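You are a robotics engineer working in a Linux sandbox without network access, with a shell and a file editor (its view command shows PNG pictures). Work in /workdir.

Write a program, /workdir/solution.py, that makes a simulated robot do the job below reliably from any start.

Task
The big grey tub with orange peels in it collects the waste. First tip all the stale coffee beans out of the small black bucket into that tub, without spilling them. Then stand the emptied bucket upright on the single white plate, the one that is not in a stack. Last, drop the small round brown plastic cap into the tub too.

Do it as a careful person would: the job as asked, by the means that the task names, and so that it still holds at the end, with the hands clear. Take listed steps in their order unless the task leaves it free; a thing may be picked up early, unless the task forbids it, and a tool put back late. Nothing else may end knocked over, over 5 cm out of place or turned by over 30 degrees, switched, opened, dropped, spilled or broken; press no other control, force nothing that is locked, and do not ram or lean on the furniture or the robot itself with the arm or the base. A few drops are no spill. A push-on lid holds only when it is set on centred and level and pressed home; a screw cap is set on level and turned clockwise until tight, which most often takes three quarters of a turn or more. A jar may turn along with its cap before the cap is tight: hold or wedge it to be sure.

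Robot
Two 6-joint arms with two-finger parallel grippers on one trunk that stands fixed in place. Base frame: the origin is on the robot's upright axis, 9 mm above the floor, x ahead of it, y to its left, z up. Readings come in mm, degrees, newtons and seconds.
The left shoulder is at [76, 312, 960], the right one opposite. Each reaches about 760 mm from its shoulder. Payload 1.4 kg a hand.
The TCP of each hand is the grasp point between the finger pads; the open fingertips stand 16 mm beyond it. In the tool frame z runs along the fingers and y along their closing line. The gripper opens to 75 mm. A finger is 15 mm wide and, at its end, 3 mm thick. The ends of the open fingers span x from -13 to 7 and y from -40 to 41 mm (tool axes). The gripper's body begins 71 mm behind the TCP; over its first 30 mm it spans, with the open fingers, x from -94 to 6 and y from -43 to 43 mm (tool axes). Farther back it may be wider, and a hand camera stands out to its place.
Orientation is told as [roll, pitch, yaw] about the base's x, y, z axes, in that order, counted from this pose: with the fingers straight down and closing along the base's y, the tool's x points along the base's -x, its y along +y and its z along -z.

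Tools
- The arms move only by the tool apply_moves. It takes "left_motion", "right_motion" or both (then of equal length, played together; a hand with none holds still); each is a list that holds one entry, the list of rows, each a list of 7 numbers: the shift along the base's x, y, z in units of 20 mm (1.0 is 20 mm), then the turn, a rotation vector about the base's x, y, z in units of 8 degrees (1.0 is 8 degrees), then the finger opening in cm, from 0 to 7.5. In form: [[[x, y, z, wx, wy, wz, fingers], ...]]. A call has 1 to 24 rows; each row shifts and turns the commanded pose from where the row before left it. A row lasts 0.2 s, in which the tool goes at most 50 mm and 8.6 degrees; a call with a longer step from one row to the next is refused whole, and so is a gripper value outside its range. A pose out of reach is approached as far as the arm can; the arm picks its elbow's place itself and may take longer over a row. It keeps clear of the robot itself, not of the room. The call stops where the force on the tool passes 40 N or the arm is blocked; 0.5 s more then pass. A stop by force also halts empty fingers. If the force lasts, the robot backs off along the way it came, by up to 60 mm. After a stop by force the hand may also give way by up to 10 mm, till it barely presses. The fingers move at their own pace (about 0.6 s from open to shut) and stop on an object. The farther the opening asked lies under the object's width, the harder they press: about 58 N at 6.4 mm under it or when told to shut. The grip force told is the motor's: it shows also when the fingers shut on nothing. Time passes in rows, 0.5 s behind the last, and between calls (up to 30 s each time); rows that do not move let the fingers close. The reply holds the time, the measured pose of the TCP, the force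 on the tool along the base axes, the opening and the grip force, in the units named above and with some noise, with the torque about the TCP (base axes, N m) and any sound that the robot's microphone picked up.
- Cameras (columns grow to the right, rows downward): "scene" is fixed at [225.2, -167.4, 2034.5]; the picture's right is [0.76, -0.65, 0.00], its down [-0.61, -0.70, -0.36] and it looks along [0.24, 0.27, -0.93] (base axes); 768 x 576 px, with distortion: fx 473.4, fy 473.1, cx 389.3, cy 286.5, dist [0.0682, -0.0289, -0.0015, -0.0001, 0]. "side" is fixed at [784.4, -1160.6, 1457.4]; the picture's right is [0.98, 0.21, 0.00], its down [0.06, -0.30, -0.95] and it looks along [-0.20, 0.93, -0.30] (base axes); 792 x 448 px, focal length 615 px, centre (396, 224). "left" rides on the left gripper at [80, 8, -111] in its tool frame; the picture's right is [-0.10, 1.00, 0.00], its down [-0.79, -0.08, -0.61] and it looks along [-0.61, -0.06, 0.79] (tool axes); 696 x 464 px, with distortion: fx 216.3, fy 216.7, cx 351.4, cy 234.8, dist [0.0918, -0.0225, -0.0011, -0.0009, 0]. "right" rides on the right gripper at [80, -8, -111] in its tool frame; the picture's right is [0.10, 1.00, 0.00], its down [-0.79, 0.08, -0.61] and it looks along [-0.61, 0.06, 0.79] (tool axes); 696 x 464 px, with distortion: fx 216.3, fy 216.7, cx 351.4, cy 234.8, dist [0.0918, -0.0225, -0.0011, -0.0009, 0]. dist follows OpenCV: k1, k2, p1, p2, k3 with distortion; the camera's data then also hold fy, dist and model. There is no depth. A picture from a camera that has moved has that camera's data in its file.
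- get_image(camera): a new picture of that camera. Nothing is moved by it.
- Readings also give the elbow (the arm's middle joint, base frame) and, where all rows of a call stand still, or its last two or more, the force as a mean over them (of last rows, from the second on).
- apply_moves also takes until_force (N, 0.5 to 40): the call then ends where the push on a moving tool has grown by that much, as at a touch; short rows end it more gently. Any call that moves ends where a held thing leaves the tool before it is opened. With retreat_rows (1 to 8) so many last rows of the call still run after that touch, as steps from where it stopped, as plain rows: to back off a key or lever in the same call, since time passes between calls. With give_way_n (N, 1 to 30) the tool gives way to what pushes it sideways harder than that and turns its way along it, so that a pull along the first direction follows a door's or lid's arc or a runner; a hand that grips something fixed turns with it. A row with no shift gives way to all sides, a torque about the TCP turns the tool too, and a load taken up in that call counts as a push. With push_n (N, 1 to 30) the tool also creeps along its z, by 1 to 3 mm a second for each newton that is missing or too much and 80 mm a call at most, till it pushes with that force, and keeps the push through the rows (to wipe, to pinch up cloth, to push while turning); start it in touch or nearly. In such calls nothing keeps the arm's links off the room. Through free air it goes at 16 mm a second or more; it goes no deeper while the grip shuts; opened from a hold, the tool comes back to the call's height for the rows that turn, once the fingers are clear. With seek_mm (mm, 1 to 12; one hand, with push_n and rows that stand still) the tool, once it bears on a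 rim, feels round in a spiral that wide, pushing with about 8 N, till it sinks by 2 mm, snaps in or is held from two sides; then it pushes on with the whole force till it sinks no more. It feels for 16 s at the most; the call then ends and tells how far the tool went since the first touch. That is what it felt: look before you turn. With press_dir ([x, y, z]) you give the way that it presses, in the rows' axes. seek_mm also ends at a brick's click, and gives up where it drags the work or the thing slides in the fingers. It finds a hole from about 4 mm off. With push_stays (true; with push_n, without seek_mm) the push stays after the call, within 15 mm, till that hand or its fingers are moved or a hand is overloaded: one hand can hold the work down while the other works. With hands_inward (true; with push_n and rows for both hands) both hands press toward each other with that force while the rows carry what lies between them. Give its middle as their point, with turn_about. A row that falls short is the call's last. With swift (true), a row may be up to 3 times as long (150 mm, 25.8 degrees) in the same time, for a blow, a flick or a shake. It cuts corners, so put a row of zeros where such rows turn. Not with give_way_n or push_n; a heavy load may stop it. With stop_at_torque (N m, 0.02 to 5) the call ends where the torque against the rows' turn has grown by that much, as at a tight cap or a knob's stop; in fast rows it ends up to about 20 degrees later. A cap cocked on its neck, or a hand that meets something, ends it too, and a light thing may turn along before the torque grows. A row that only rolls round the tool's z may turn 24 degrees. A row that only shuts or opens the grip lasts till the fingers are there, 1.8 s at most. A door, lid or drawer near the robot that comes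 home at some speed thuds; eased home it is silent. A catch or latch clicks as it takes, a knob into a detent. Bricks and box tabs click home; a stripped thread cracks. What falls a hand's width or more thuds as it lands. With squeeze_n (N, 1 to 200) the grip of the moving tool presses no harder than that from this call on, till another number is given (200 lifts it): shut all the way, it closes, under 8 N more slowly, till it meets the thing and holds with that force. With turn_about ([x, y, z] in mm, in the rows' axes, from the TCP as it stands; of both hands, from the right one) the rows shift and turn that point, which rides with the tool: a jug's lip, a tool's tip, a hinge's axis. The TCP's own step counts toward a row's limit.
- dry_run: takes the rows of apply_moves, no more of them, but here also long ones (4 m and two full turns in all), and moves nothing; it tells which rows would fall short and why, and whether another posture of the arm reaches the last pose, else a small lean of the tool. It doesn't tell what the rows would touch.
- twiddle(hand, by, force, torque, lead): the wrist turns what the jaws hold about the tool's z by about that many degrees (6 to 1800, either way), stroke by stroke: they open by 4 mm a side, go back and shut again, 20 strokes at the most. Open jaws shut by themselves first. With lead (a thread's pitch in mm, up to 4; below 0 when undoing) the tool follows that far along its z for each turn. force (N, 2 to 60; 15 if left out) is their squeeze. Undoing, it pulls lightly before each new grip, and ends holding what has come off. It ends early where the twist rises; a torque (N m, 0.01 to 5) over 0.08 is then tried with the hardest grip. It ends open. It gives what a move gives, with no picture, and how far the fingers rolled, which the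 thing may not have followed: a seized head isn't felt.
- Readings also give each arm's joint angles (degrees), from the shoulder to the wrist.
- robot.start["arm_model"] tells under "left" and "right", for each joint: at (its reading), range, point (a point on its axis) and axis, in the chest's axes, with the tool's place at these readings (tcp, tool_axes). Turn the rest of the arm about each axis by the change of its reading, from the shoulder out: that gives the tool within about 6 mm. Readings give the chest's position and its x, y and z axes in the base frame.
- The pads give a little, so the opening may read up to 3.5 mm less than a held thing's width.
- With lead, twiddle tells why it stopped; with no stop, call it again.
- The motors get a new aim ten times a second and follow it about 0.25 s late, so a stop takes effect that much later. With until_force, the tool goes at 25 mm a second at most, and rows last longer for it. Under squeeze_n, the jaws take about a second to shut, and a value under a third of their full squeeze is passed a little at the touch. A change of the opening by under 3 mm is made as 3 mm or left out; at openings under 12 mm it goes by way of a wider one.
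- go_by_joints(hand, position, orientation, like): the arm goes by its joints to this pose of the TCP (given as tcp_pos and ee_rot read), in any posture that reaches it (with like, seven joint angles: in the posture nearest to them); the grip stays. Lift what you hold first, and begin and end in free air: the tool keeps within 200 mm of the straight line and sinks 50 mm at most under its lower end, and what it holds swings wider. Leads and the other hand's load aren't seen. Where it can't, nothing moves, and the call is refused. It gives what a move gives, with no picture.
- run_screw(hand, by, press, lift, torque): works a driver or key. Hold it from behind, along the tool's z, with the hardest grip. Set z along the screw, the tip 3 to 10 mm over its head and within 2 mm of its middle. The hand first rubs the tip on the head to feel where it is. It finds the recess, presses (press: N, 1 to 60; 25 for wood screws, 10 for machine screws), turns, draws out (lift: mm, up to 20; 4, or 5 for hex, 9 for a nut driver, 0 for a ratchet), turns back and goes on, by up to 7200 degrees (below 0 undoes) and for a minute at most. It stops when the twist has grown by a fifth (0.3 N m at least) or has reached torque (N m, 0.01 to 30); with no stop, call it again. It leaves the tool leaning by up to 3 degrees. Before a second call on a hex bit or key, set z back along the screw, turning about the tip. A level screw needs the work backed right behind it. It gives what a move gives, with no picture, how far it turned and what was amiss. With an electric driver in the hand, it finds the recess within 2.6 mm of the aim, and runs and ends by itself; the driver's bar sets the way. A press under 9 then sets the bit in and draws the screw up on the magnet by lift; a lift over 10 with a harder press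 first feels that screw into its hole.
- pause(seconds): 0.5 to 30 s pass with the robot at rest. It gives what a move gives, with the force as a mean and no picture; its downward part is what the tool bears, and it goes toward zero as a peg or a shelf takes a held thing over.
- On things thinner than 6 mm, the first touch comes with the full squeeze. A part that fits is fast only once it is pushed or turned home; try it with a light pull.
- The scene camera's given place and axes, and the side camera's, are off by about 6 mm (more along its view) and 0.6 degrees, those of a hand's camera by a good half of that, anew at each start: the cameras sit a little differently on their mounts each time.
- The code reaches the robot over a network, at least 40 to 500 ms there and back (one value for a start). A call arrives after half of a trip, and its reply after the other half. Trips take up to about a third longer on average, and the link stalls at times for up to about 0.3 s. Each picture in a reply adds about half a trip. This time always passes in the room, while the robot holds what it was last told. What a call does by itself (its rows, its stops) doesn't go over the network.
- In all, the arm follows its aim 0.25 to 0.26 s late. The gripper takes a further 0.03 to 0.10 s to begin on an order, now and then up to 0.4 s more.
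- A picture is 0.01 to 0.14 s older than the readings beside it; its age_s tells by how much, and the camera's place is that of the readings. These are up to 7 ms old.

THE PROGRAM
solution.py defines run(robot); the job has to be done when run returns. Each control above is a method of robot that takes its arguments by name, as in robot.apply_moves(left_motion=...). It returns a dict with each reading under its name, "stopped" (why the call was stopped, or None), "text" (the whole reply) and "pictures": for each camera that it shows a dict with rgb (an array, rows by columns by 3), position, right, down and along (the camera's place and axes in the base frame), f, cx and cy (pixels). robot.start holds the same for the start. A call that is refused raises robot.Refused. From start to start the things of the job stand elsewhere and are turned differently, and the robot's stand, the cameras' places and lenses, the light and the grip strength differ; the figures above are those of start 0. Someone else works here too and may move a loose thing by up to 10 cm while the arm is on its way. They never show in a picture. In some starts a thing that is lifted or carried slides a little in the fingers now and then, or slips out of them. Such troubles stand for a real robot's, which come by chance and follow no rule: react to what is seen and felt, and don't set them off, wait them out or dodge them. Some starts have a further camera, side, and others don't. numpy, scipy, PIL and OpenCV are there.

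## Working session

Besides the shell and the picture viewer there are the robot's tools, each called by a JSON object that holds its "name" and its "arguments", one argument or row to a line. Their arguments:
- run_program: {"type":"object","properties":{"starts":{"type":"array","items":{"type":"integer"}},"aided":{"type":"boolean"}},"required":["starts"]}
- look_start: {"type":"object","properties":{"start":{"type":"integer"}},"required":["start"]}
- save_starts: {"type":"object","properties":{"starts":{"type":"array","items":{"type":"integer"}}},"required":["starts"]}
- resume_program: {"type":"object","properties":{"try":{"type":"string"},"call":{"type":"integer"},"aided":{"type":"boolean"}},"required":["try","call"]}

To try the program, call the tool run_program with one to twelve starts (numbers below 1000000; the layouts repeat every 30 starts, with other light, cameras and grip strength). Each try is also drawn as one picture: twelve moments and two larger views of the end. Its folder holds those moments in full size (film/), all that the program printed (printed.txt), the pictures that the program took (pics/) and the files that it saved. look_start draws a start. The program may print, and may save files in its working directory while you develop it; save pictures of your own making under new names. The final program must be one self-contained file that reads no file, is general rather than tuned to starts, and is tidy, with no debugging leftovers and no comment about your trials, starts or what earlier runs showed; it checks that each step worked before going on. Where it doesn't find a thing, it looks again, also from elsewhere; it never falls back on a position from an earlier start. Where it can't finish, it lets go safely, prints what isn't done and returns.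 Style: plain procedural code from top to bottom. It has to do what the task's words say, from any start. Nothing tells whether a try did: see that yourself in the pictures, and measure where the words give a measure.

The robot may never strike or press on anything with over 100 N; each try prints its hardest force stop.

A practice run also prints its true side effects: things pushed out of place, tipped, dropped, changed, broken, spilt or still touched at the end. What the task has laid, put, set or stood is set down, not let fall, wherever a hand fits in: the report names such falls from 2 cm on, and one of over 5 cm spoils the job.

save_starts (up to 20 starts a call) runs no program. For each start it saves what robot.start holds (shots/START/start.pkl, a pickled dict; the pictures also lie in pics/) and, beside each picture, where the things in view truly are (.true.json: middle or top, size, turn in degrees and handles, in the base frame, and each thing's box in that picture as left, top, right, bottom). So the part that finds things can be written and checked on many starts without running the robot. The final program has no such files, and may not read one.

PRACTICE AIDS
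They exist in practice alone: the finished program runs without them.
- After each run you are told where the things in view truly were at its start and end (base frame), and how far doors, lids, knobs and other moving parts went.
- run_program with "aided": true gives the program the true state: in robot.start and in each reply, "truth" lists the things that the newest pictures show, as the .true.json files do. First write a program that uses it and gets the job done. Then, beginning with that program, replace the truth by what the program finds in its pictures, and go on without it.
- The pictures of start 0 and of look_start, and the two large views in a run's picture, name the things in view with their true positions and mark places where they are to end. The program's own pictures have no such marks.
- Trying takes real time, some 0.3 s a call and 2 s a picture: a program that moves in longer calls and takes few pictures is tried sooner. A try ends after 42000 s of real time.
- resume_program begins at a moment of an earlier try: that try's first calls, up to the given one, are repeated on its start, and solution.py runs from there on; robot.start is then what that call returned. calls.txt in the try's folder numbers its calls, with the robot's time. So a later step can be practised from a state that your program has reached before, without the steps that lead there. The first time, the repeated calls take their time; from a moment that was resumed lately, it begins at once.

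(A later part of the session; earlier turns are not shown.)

View /workdir/v/m0.jpg

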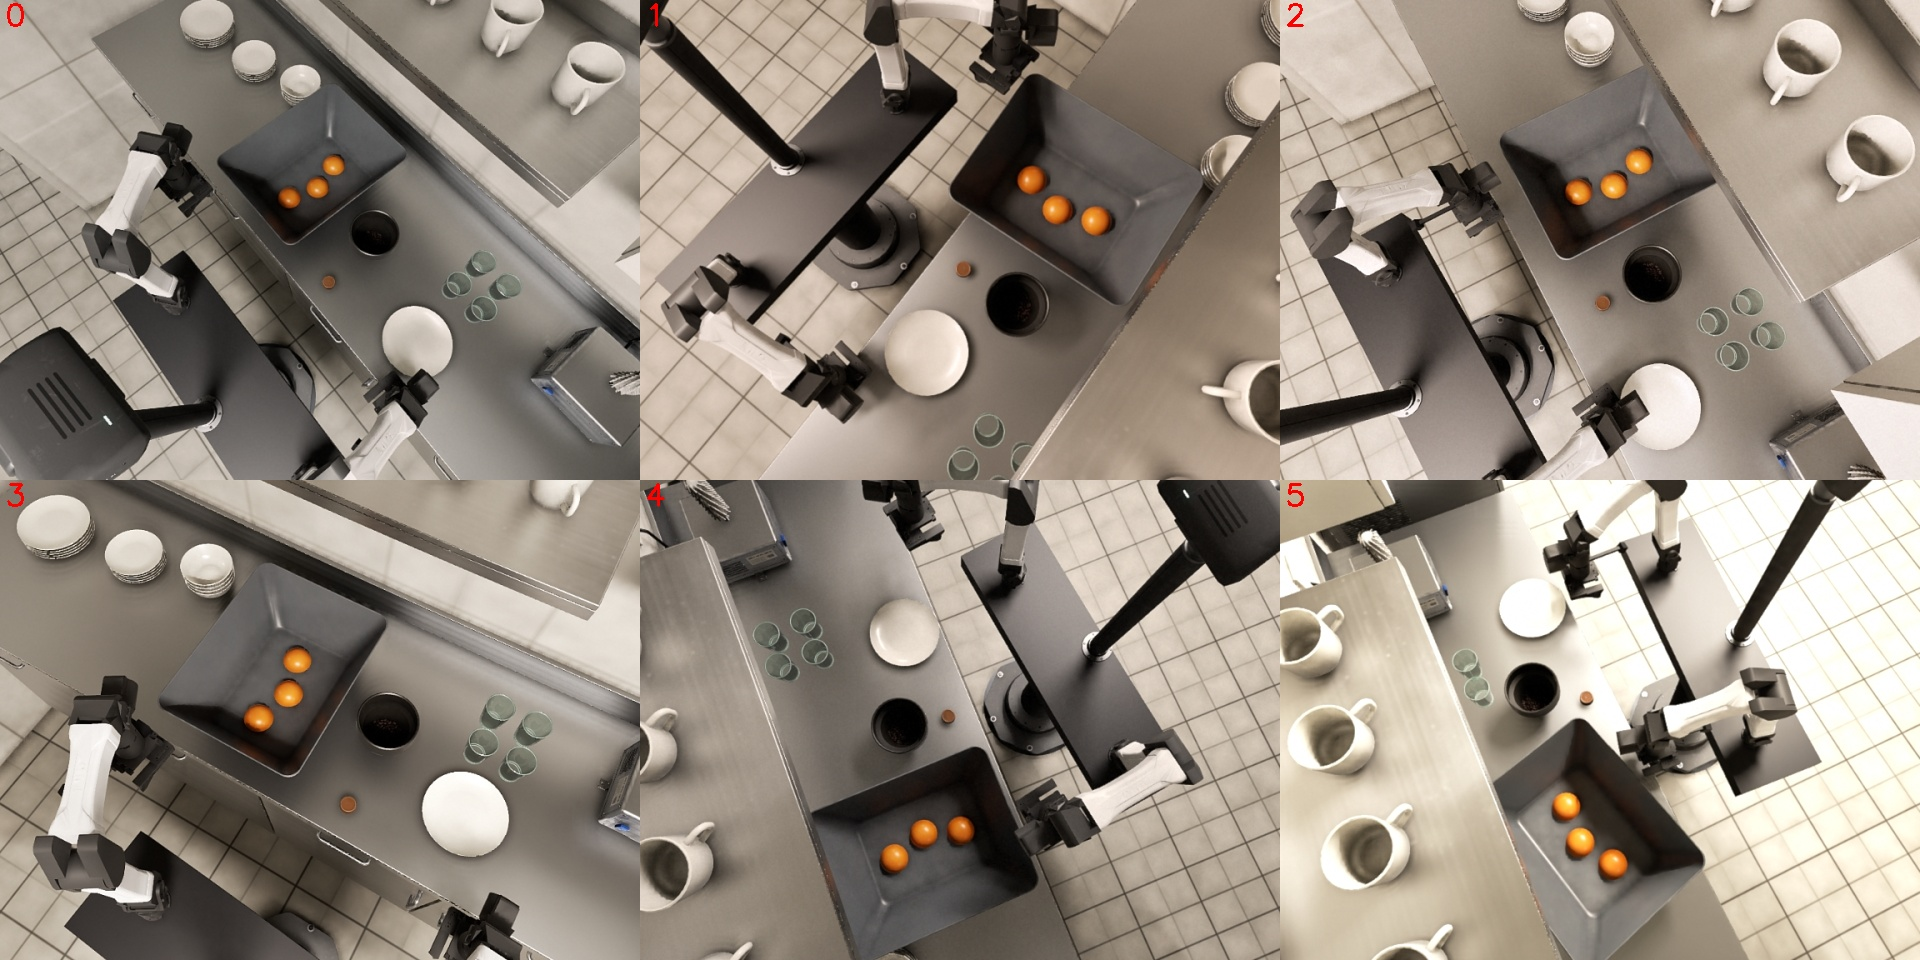

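View /workdir/v/m3.jpg

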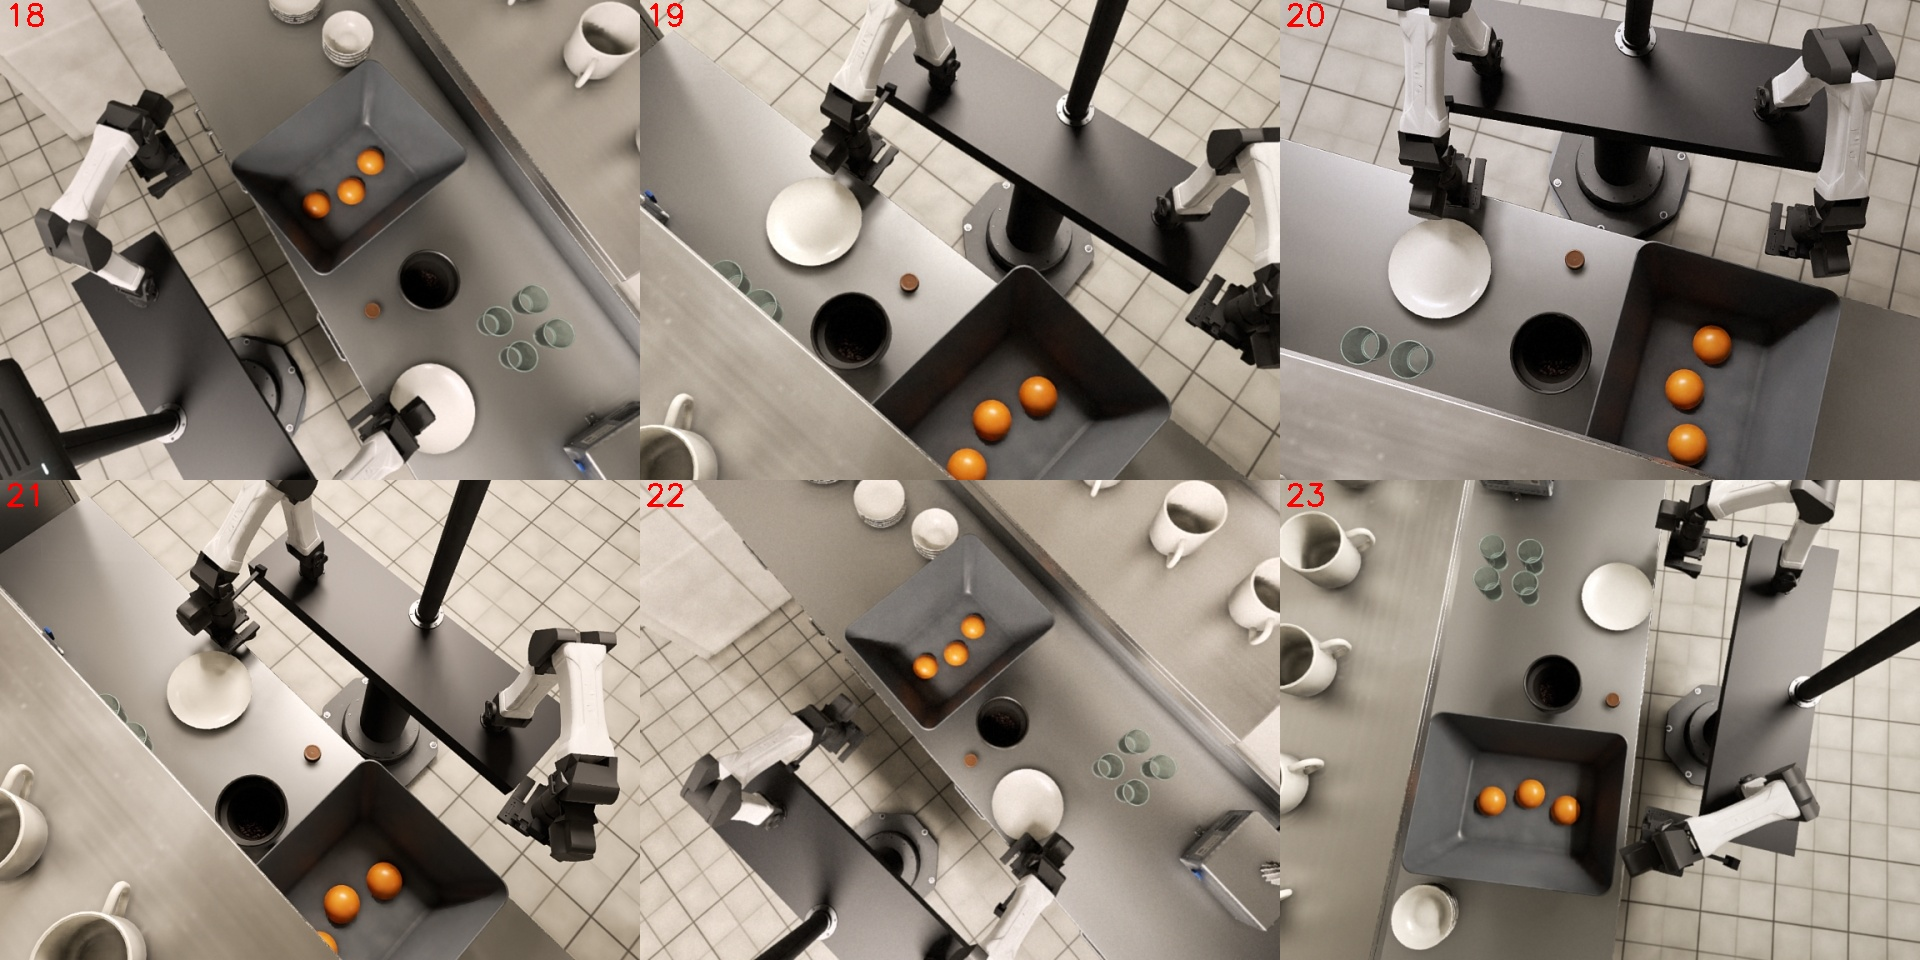

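```bash
cd /workdir; cat > crop.py <<'E'
import pickle,cv2,numpy as np,json
rows=[]
for cam,ss in (('side',[2,6,26,23,19]),('scene',[19,20,13,26,34])):
    ims=[]
    for s in ss:
        d=pickle.load(open(f'shots/{s}/start.pkl','rb'))
        im=d['pictures'][cam]['rgb'][:,:,::-1].copy()
        t=[t for t in json.load(open(f'shots/{s}/pics/000_{cam}.true.json'))['things'] if t['name']=='table bin'][0]
        b=t['box'];cx,cy=(b[0]+b[2])//2,(b[1]+b[3])//2
        c=cv2.getRectSubPix(im,(130,130),(cx,cy))
        c=(255*(c/255.)**0.55).astype(np.uint8)
        ims.append(cv2.resize(c,None,fx=3,fy=3,interpolation=cv2.INTER_CUBIC))
    rows.append(np.hstack(ims))
cv2.imwrite('v/c.jpg',np.vstack(rows))
E
python3 crop.py
```

```text
(no output)
```

View /workdir/v/c.jpg

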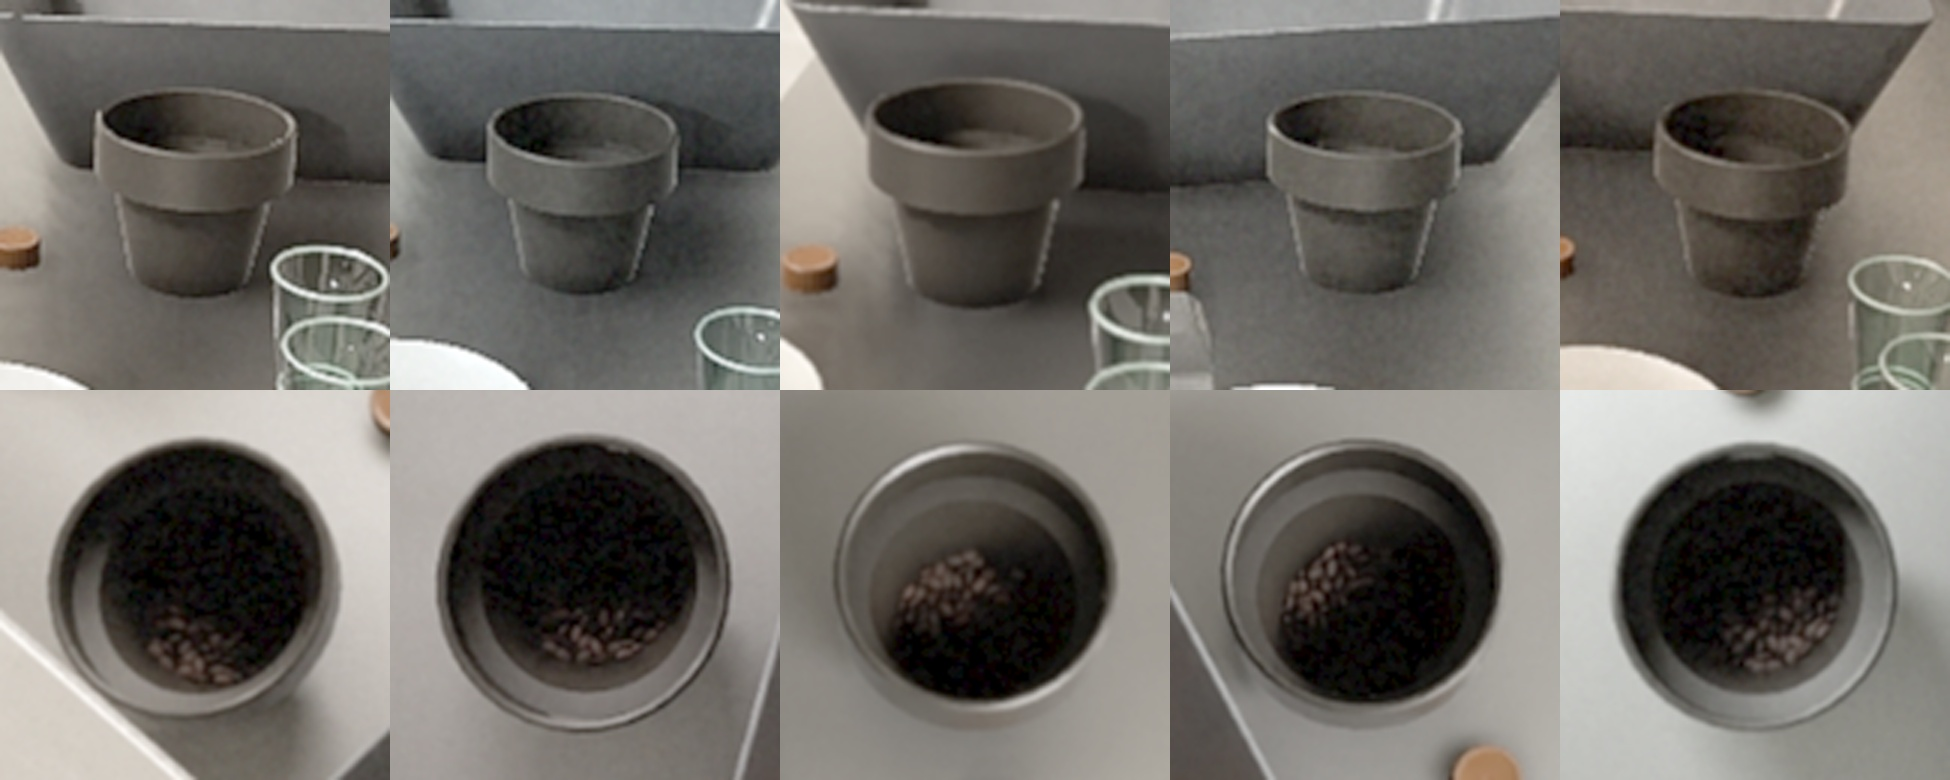

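View /workdir/shots/2/pics/000_side.png

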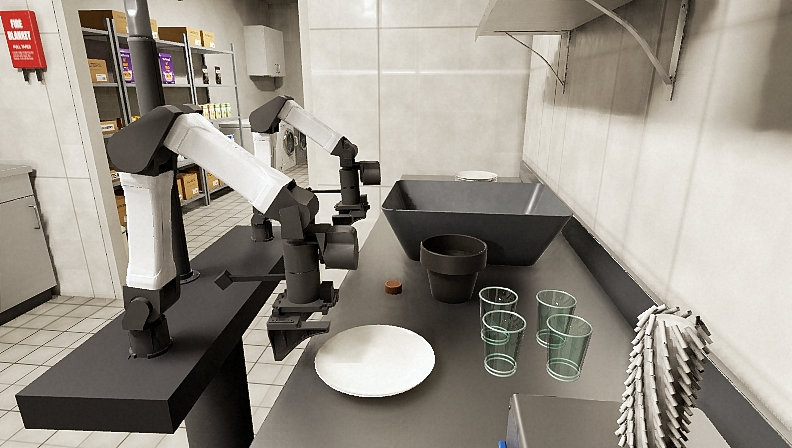

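```bash
cd /workdir; cat > kin0.py <<'E'
import pickle,numpy as np
from scipy.spatial.transform import Rotation as Rot
np.set_printoptions(precision=2,suppress=True)
for s in (0,2,5):
  d=pickle.load(open(f'shots/{s}/start.pkl','rb'))
  for h in ('left','right'):
    m=d['arm_model'][h]
    def fk(q):
        R=np.eye(3);t=np.zeros(3);pts=[];ax=[]
        for i in range(7):
            a=np.array(m['axis'][i]);p=np.array(m['point'][i])
            pts.append(R@p+t);ax.append(R@a)
            r=Rot.from_rotvec(a*np.radians(q[i]-m['at'][i])).as_matrix()
            t=t+R@(p-r@p);R=R@r
        return R@m['tcp']+t,R@np.array(m['tool_axes']).T,np.array(pts),np.array(ax)
    p,R,pts,ax=fk([0,0,0,90,0,90,0])
    print(s,h,p,d['chest position']);
    if s==0: print(R);print(np.hstack([pts,ax]))
E
python3 kin0.py
cat > solution.py <<'E'
import numpy as np, pickle
from scipy.spatial.transform import Rotation as Rot
R0=np.diag([-1.,1,-1])
def pose(r,h):
    return np.array(r[h+'_tcp_pos']), Rot.from_euler('xyz',r[h+'_ee_rot'],degrees=True).as_matrix()@R0
def E(r,p,y): return Rot.from_euler('xyz',[r,p,y],degrees=True).as_matrix()@R0
def run(robot):
    h='right'
    r=robot.start
    cmd=list(pose(r,h))
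    def go(p,R,g,still=0):
        p=np.array(p,float)
        dp=p-cmd[0]; w=Rot.from_matrix(R@cmd[1].T).as_rotvec(degrees=True)
        n=int(max(1,np.ceil(np.linalg.norm(dp)/25),np.ceil(np.linalg.norm(w)/6)))
        rows=[[*(dp/n/20),*(w/n/8),g]]*n+[[0,0,0,0,0,0,g]]*still
        r=robot.apply_moves(**{h+'_motion':[[list(map(float,x)) for x in rows]]})
        cmd[0]=p;cmd[1]=R
        q,Q=pose(r,h)
        print(r['time'],'cmd',p,'err',(q-p).round(1),Rot.from_matrix(Q@R.T).as_rotvec(degrees=True).round(1),r['stopped'],list(r['pictures']),r[h+'_wrist_force'],r[h+'_joint angles'],r[h+'_gripper_width'])
        return r
    go([300,-300,1050],E(0,0,0),7.5)
    r=go([450,-450,1200],E(0,-90,0),7.5)
    print(r['text']); print(r.keys())
    for i in range(3): go(cmd[0],cmd[1],7.5)
    go([560,-600,1230],E(0,-90,0),7.5)
    r=robot.get_image(camera='side'); print(r['text']); print(r.keys())
    robot.get_image(camera='right')
    go(cmd[0],cmd[1],0)
    robot.get_image(camera='side')
    robot.get_image(camera='right')
    go([560,-600,1230],Rot.from_euler('x',-90,degrees=True).as_matrix()@E(0,-90,0),0)
    robot.get_image(camera='side')
    go(cmd[0],cmd[1],3.5)
    robot.get_image(camera='side')
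    robot.get_image(camera='right')
    r=robot.dry_run(right_motion=[[[20,0,0,0,0,0,3]]]); print(r)
    for i in range(4): go(cmd[0]+[0,3,0],cmd[1],3.5)
    for i in range(4): go(cmd[0]+[0,0,3],cmd[1],3.5)
    for i in range(4): go(cmd[0]+[0,0,-3],cmd[1],3.5)
E
```

```text
0 left [565.25 299.99 280.07] [0.1, -0.1, 960.1]
[[ 0.  0.  1.]
 [ 0.  1. -0.]
 [-1.  0.  0.]]
[[ 60.   300.   -40.9    0.     0.    -1.  ]
 [ 80.04 299.96   0.     0.     1.     0.  ]
 [ 80.04 299.96   0.     0.     0.     0.  ]
 [ 80.   300.02 263.98   0.     1.    -0.  ]
 [324.97 299.93 324.03   0.     1.    -0.  ]
 [398.95 299.97 363.61   0.    -0.     1.  ]
 [434.27 300.02 324.05  -1.     0.    -0.  ]]
0 right [ 565.42 -300.    279.99] [0.1, -0.1, 960.1]
[[-0. -0.  1.]
 [-0.  1.  0.]
 [-1. -0. -0.]]
[[  60.   -300.    -40.9     0.      0.      1.  ]
 [  80.   -299.99    0.     -0.      1.      0.  ]
 [  80.   -299.99    0.      0.      0.      0.  ]
 [  79.98 -299.99  263.99   -0.      1.     -0.  ]
 [ 325.02 -299.98  324.08   -0.      1.      0.  ]
 [ 399.1  -299.97  363.48   -0.      0.     -1.  ]
 [ 434.33 -299.93  324.06    1.      0.     -0.  ]]
2 left [565.31 300.05 280.05] [0.1, 0.1, 960.0]
2 right [ 565.33 -299.95  280.03] [0.1, 0.1, 960.0]
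5 left [565.25 300.02 279.94] [0.1, -0.0, 960.0]
5 right [ 565.26 -300.09  280.01] [0.1, -0.0, 960.0]
```

{"name": "run_program", "arguments": {
  "starts": [2],
  "aided": true
}}

```text
start 2: the program ran to its end; ended at 28 s after 29 calls; force stops 0; side effects: none; picture: runs/003_start2/film.png
truly, at the start (base frame, mm): table bin middle [620.0, -84.0, 930.0], turned -86.0 degrees; bussing tub middle [692.0, 204.0, 951.0], turned 176.0 degrees; breakfast plate middle [474.0, -354.0, 882.0], turned 172.0 degrees; lid middle [490.0, -71.0, 880.0], turned 86.0 degrees; squeezed orange peel middle [598.0, 221.0, 889.0], turned -104.0 degrees; clean bench third drawer middle [551.0, -71.0, 738.0], slid to 0.0 (shut 0.0, open 350.0); clean bench second drawer middle [593.0, 477.0, 738.0], slid to 0.0 (shut 0.0, open 350.0); water-spotted glass middle [680.0, -346.0, 915.0], turned 86.0 degrees; juice glass middle [687.0, -256.0, 915.0], turned 86.0 degrees; clean bench fourth drawer middle [509.0, -619.0, 738.0], slid to 0.0 (shut 0.0, open 350.0); squeezed orange peel middle [690.0, 184.0, 889.0], turned -144.0 degrees; glass polisher switch middle [636.0, -589.0, 930.0], turned to -11.0 degrees (shut -11.0, open 11.0)
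truly, at the end (base frame, mm): table bin middle [620.0, -84.0, 930.0], turned -86.0 degrees; bussing tub middle [692.0, 204.0, 951.0], turned 176.0 degrees; breakfast plate middle [474.0, -354.0, 882.0], turned 172.0 degrees; lid middle [490.0, -71.0, 880.0], turned 86.0 degrees; polisher brush middle [736.0, -662.0, 1079.0], turned to 0.0 degrees (shut 0.0, open 360.0); glass polisher switch middle [636.0, -589.0, 930.0], turned to -11.0 degrees (shut -11.0, open 11.0); squeezed orange peel middle [598.0, 221.0, 889.0], turned -104.0 degrees; eighth double wall unit light button middle [691.0, -408.0, 1476.0], slid to -0.0 (shut 0.0, open 2.0); clean bench second drawer middle [593.0, 477.0, 738.0], slid to 0.0 (shut 0.0, open 350.0); squeezed orange peel middle [690.0, 184.0, 889.0], turned -144.0 degrees; water-spotted glass middle [680.0, -346.0, 915.0], turned 86.0 degrees; water-spotted glass middle [780.0, -353.0, 915.0], turned 86.0 degrees
truly, parts that move: clean bench third drawer slides from 0 (shut) to 350 (open) mm: 0 at the start, 0 to 0 on the way, 0 at the end; clean bench second drawer slides from 0 (shut) to 350 (open) mm: 0 at the start, 0 to 0 on the way, 0 at the end; clean bench fourth drawer slides from 0 (shut) to 350 (open) mm: 0 at the start, 0 to 0 on the way, 0 at the end; glass polisher switch turns from -11 (shut) to 11 (open) degrees: -11 at the start, -11 to -11 on the way, -11 at the end; polisher brush turns from 0 (shut) to 360 (open) degrees: 0 at the start, 0 to 0 on the way, 0 at the end; eighth double wall unit light button slides from 0 (shut) to 2 (open) mm: -0 at the start, -0 to -0 on the way, -0 at the end
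 [74.0, 74.0, 29.0], 'yaw': -104.0, 'tilt': 0, 'foot_top_z': [875.0, 904.0]}, {'name': 'eighth double wall unit light button', 'centre': [691.0, -408.0, 1476.0], 'handles': [[691.0, -408.0, 1475.0]], 'moves': 'slides', 'axis': [0.0, 0.0, 1.0], 'now': -0.0, 'shut_open': [0.0, 2.0]}, {'name': 'clean bench second drawer', 'centre': [593.0, 477.0, 738.0], 'handles': [[400.0, 492.0, 758.0]], 'moves': 'slides', 'axis': [-1.0, 0.08, 0.0], 'now': 0.0, 'shut_open': [0.0, 350.0]}, {'name': 'squeezed orange peel', 'centre': [690.0, 184.0, 889.0], 'size': [74.0, 74.0, 29.0], 'yaw': -144.0, 'tilt': 0, 'foot_top_z': [875.0, 904.0]}, {'name': 'water-spotted glass', 'centre': [680.0, -346.0, 915.0], 'size': [66.0, 67.0, 88.0], 'yaw': 86.0, 'tilt': 0, 'foot_top_z': [871.0, 959.0]}], 'pictures': {}}
18.8 cmd [ 560. -597. 1230.] err [  2.   -4.4 -17.8] [0.6 0.5 0.2] None [] [2.5, -2.9, 0.1] [-37.5, 17.0, 0.0, 86.3, -12.6, 52.3, -89.7] 35.0
19.6 cmd [ 560. -594. 1230.] err [  3.1  -4.5 -16.9] [0.6 0.4 0.3] None [] [4.4, -4.0, 2.1] [-37.2, 16.8, 0.0, 86.4, -12.7, 52.6, -89.7] 35.0
20.4 cmd [ 560. -591. 1230.] err [  2.1  -3.8 -16.1] [0.6 0.4 0.3] None [] [3.0, -2.9, 1.9] [-36.9, 16.1, 0.0, 87.1, -12.7, 52.8, -89.7] 35.0
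21.3 cmd [ 560. -588. 1230.] err [  2.7  -4.  -17.9] [0.7 0.6 0.3] None [] [3.1, -3.5, 2.0] [-36.5, 15.9, 0.0, 87.5, -12.7, 53.2, -89.7] 35.0
22.1 cmd [ 560. -588. 1233.] err [  2.3  -3.9 -19.8] [0.7 0.6 0.3] None [] [-0.2, 0.2, -2.3] [-36.5, 15.7, 0.0, 87.5, -12.5, 53.2, -89.7] 35.0
22.9 cmd [ 560. -588. 1236.] err [  2.3  -3.8 -22.6] [0.9 0.9 0.3] None [] [-3.1, 1.1, -4.2] [-36.5, 15.7, 0.0, 87.1, -11.8, 53.2, -89.7] 35.0
23.7 cmd [ 560. -588. 1239.] err [  2.4  -3.6 -22.3] [0.9 0.8 0.3] None [] [0.1, 0.5, -1.8] [-36.5, 15.7, 0.0, 86.5, -11.2, 53.2, -89.7] 35.0
24.5 cmd [ 560. -588. 1242.] err [  2.1  -3.6 -21.3] [0.8 0.7 0.3] None [] [-0.5, 0.7, -2.9] [-36.5, 15.7, 0.0, 85.6, -10.4, 53.2, -89.7] 35.0
25.3 cmd [ 560. -588. 1239.] err [  2.3  -3.3 -18.3] [0.8 0.7 0.2] None [] [3.7, -3.9, 1.6] [-36.4, 15.7, 0.0, 85.7, -10.5, 53.3, -89.7] 35.0
26.1 cmd [ 560. -588. 1236.] err [  1.7  -2.7 -16.8] [0.9 0.8 0.2] None [] [5.0, -3.7, 2.9] [-36.4, 15.5, 0.0, 86.3, -10.8, 53.3, -89.7] 35.0
27.0 cmd [ 560. -588. 1233.] err [  2.   -2.6 -15.1] [0.8 0.7 0.2] None [] [3.7, -4.0, 2.3] [-36.4, 15.5, 0.0, 86.6, -11.2, 53.4, -89.7] 35.0
27.8 cmd [ 560. -588. 1230.] err [  1.9  -2.6 -15.8] [0.8 0.7 0.2] None [] [3.5, -2.6, 2.1] [-36.4, 15.5, 0.0, 87.4, -12.0, 53.4, -89.7] 35.0
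```

```bash
cd /workdir; ls -R runs/003_start2; cut -c1-400 runs/003_start2/printed.txt | head -42; cat runs/003_start2/calls.txt | cut -c1-200 | head -8; python3 -c "
import cv2,glob,numpy as np
f=sorted(glob.glob('runs/003_start2/pics/*side.png'));print(f)
i=[cv2.imread(x) for x in f[-4:]]
i=[(255*(c/255.)**0.6).astype(np.uint8) for c in i]
cv2.imwrite('v/c.jpg',np.vstack([np.hstack(i[:2]),np.hstack(i[2:])]))
"
```

```text
runs/003_start2:
calls.txt
film
film.png
pics
printed.txt
solution.py

runs/003_start2/film:
00_0s.png
01_0s.png
02_6s.png
03_6s.png
04_12s.png
05_12s.png
06_18s.png
07_18s.png
08_23s.png
09_23s.png
10_28s.png
11_28s.png

runs/003_start2/pics:
000_left.json
000_left.png
000_right.json
000_right.png
000_scene.json
000_scene.png
000_side.json
000_side.png
008_side.json
008_side.png
009_right.json
009_right.png
012_side.json
012_side.png
013_right.json
013_right.png
015_side.json
015_side.png
018_side.json
018_side.png
019_right.json
019_right.png
2.0 cmd [ 300. -300. 1050.] err [ -0.6  -1.  -17.7] [-0.2  0.  -0.2] None [] [-4.6, -0.8, -3.2] [-0.1, 3.5, 0.0, 89.1, 87.5, 90.2, 0.1] 75.0
5.6 cmd [ 450. -450. 1200.] err [ -0.7   2.7 -10.2] [-0.3 -0.3 -0.2] None [] [0.3, 0.6, 3.4] [-33.4, -17.4, 0.0, 116.4, -9.4, 56.8, -0.1] 75.0
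time: 5.6
left_tcp_pos: [302.5, 302.6, 889.3]
left_ee_rot: [0.3, 0.7, 0.1]
left_wrist_force: [-0.6, -0.5, -0.3]
left_ft_torque: [0.0, 0.02, -0.01]
left_gripper_width: 75.0
left_grip_force: 0.0
left_joint angles: [-0.4, 7.6, 0.0, 117.7, 55.4, 90.3, -0.3]
left_elbow: [115.1, 300.0, 1221.9]
right_tcp_pos: [449.3, -447.3, 1189.8]
right_ee_rot: [-131.0, -89.6, 130.8]
right_wrist_force: [0.3, 0.6, 3.4]
right_ft_torque: [0.05, 0.08, -0.04]
right_gripper_width: 75.0
right_grip_force: 0.0
right_joint angles: [-33.4, -17.4, 0.0, 116.4, -9.4, 56.8, -0.1]
right_elbow: [11.1, -268.0, 1212.0]
right joints allow a turn about the tool's z of: [110.0, -110.0]
chest position: [0.1, 0.1, 960.0]
chest axes: [[1.0, 0.0, 0.0], [0.0, 1.0, 0.0], [0.0, 0.0, 1.0]]
dict_keys(['stopped', 'text', 'time', 'left_tcp_pos', 'left_ee_rot', 'left_wrist_force', 'left_ft_torque', 'left_gripper_width', 'left_grip_force', 'left_joint angles', 'left_elbow', 'right_tcp_pos', 'right_ee_rot', 'right_wrist_force', 'right_ft_torque', 'right_gripper_width', 'right_grip_force', 'right_joint angles', 'right_elbow', "right joints allow a turn about the tool's z of", 'chest positi
6.4 cmd [ 450. -450. 1200.] err [ -0.7   2.8 -10.1] [-0.3 -0.3 -0.1] None [] [-0.2, 1.1, 1.9] [-33.4, -17.4, 0.0, 116.4, -9.4, 56.8, -0.2] 75.0
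7.3 cmd [ 450. -450. 1200.] err [ -0.7   2.8 -10.1] [-0.3 -0.3 -0.1] None [] [-0.7, 1.4, 2.0] [-33.4, -17.4, 0.0, 116.4, -9.4, 56.8, -0.2] 75.0
8.1 cmd [ 450. -450. 1200.] err [ -0.7   2.8 -10.1] [-0.3 -0.3 -0.1] None [] [-0.1, 1.1, 1.8] [-33.4, -17.4, 0.0, 116.4, -9.4, 56.8, -0.2] 75.0
10.3 cmd [ 560. -600. 1230.] err [-1.1  1.5 -5.9] [-0.7 -0.4 -0.3] None [] [-6.5, 7.0, -5.0] [-41.8, 24.1, 0.0, 64.8, 0.5, 48.5, -0.3] 75.0
taken
dict_keys(['stopped', 'text', 'taken', 'truth', 'pictures'])
12.0 cmd [ 560. -600. 1230.] err [-1.1  2.7 -6.1] [-0.1 -0.5  0.1] None [] [-1.3, 1.3, -0.6] [-41.8, 24.1, 0.0, 64.8, 0.4, 48.1, 0.3] 0.0
16.0 cmd [ 560. -600. 1230.] err [  2.5  -3.2 -19.8] [1.1 0.7 0.1] None [] [2.6, -3.2, 1.2] [-37.7, 17.3, 0.0, 85.9, -12.4, 52.2, -89.4] 0.0
17.6 cmd [ 560. -600. 1230.] err [  2.5  -3.9 -20.4] [1.2 0.8 0.1] None [] [-0.3, 0.3, -1.0] [-37.8, 17.4, 0.0, 85.9, -12.3, 52.1, -89.4] 35.0
{'stopped': None, 'text': 'right hand would fall short: row 1 (row 1: the arm is stretched; short by 255.0 mm and 0.0 degrees; no clear posture reaches the last pose from here)', 'right hand would fall short': 'row 1 (row 1: the arm is stretched; short by 255.0 mm and 0.0 degrees; no clear posture reaches the last pose from here)', 'truth': [{'name': 'table bin', 'centre': [620.0, -84.0, 930.0], '
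18.8 cmd [ 560. -597. 1230.] err [  2.   -4.4 -17.8] [0.6 0.5 0.2] None [] [2.5, -2.9, 0.1] [-37.5, 17.0, 0.0, 86.3, -12.6, 52.3, -89.7] 35.0
19.6 cmd [ 560. -594. 1230.] err [  3.1  -4.5 -16.9] [0.6 0.4 0.3] None [] [4.4, -4.0, 2.1] [-37.2, 16.8, 0.0, 86.4, -12.7, 52.6, -89.7] 35.0
20.4 cmd [ 560. -591. 1230.] err [  2.1  -3.8 -16.1] [0.6 0.4 0.3] None [] [3.0, -2.9, 1.9] [-36.9, 16.1, 0.0, 87.1, -12.7, 52.8, -89.7] 35.0
21.3 cmd [ 560. -588. 1230.] err [  2.7  -4.  -17.9] [0.7 0.6 0.3] None [] [3.1, -3.5, 2.0] [-36.5, 15.9, 0.0, 87.5, -12.7, 53.2, -89.7] 35.0
22.1 cmd [ 560. -588. 1233.] err [  2.3  -3.9 -19.8] [0.7 0.6 0.3] None [] [-0.2, 0.2, -2.3] [-36.5, 15.7, 0.0, 87.5, -12.5, 53.2, -89.7] 35.0
22.9 cmd [ 560. -588. 1236.] err [  2.3  -3.8 -22.6] [0.9 0.9 0.3] None [] [-3.1, 1.1, -4.2] [-36.5, 15.7, 0.0, 87.1, -11.8, 53.2, -89.7] 35.0
23.7 cmd [ 560. -588. 1239.] err [  2.4  -3.6 -22.3] [0.9 0.8 0.3] None [] [0.1, 0.5, -1.8] [-36.5, 15.7, 0.0, 86.5, -11.2, 53.2, -89.7] 35.0
24.5 cmd [ 560. -588. 1242.] err [  2.1  -3.6 -21.3] [0.8 0.7 0.3] None [] [-0.5, 0.7, -2.9] [-36.5, 15.7, 0.0, 85.6, -10.4, 53.2, -89.7] 35.0
25.3 cmd [ 560. -588. 1239.] err [  2.3  -3.3 -18.3] [0.8 0.7 0.2] None [] [3.7, -3.9, 1.6] [-36.4, 15.7, 0.0, 85.7, -10.5, 53.3, -89.7] 35.0
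1 2.0 s apply_moves
2 5.6 s apply_moves
3 6.4 s apply_moves
4 7.3 s apply_moves
5 8.1 s apply_moves
6 10.3 s apply_moves
7 10.4 s get_image
8 10.6 s get_image
['runs/003_start2/pics/000_side.png', 'runs/003_start2/pics/008_side.png', 'runs/003_start2/pics/012_side.png', 'runs/003_start2/pics/015_side.png', 'runs/003_start2/pics/018_side.png']
```

View /workdir/v/c.jpg

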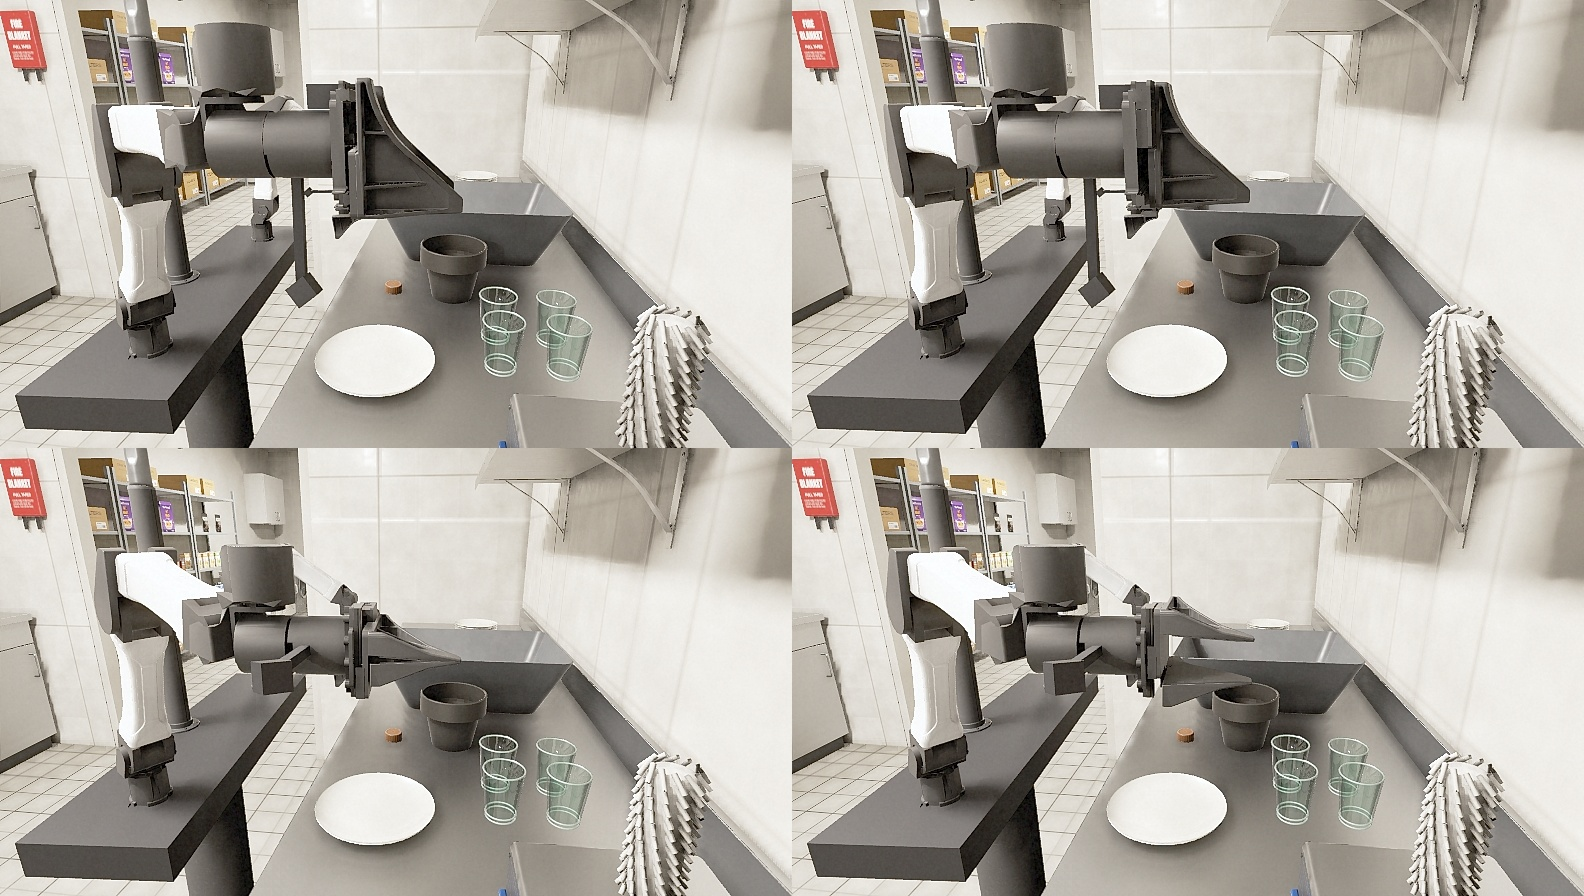

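```bash
cd /workdir; cat > util.py <<'E'
import numpy as np,cv2,json,pickle
def loadpic(path):
    c=json.load(open(path.replace('.png','.json')))
    c={k:(np.array(v,float) if isinstance(v,list) else v) for k,v in c.items()}
    c['rgb']=cv2.imread(path)[:,:,::-1].copy()
    return c
def proj(c,P):
    P=np.asarray(P,float)-c['position']
    z=P@c['along'];x=P@c['right']/z;y=P@c['down']/z
    k1,k2,p1,p2,k3=c.get('dist',np.zeros(5));r=x*x+y*y
    g=1+k1*r+k2*r*r
    return np.stack([c['cx']+c['f']*(x*g+2*p1*x*y+p2*(r+2*x*x)),c['cy']+c.get('fy',c['f'])*(y*g+p1*(r+2*y*y)+2*p2*x*y)],-1)
def gam(c,g=0.6): return (255*(c/255.)**g).astype(np.uint8)
E
python3 -c "
from util import *
p='runs/003_start2/pics/'
a=[cv2.resize(gam(cv2.imread(p+n))[y:y+232,x:x+232],(696,696),interpolation=cv2.INTER_CUBIC) for n,x,y in (('012_side.png',270,70),('015_side.png',270,100),('018_side.png',270,100))]
b=[]
cam=dict(position=np.array([80,-8,-111.]),right=np.array([.1,.995,0]),down=np.array([-.787,.079,-.612]),along=np.array([-.609,.061,.791]),f=216.3,fy=216.7,cx=351.4,cy=234.8,dist=[0.0918, -0.0225, -0.0011, -0.0009, 0])
for n,w in (('009',75),('013',0),('019',35)):
    c=loadpic(p+n+'_right.png');print({k:v for k,v in c.items() if k!='rgb'})
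    for k in ('f','fy','cx','cy','dist'): cam[k]=c[k]
    im=gam(c['rgb'][:,:,::-1]).copy()
    for s in (1,-1):
        for P in ([6,s*w/2,16],[6,s*w/2,0],[6,s*w/2,-20],[6,s*w/2,-40],[6,s*w/2,-55]):
            cv2.circle(im,tuple(proj(cam,P).round().astype(int)),2,(0,0,255),-1)
    b.append(im)
cv2.imwrite('v/c.jpg',np.vstack([np.hstack(a),np.hstack(b)]))
"
```

```text
{'position': array([ 448.7, -606.4, 1143.3]), 'right': array([ 0.0085,  0.9938, -0.1109]), 'down': array([-0.6182,  0.0924,  0.7805]), 'along': array([0.786 , 0.0619, 0.6152]), 'f': 216.3, 'cx': 351.4, 'cy': 234.8, 'fy': 216.7, 'dist': array([ 0.0918, -0.0225, -0.0011, -0.0009,  0.    ]), 'model': 'radial', 'age_s': 0.107}
{'position': array([ 448.7, -604.8, 1143. ]), 'right': array([ 0.0026,  0.995 , -0.0998]), 'down': array([-0.619 ,  0.08  ,  0.7813]), 'along': array([0.7854, 0.0598, 0.616 ]), 'f': 216.3, 'cx': 351.4, 'cy': 234.8, 'fy': 216.7, 'dist': array([ 0.0918, -0.0225, -0.0011, -0.0009,  0.    ]), 'model': 'radial', 'age_s': 0.086}
{'position': array([ 451.8, -684.6, 1217. ]), 'right': array([-0.0131, -0.0773, -0.997 ]), 'down': array([-0.613 ,  0.7883, -0.053 ]), 'along': array([ 0.79  ,  0.6104, -0.0578]), 'f': 216.3, 'cx': 351.4, 'cy': 234.8, 'fy': 216.7, 'dist': array([ 0.0918, -0.0225, -0.0011, -0.0009,  0.    ]), 'model': 'radial', 'age_s': 0.117}
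```

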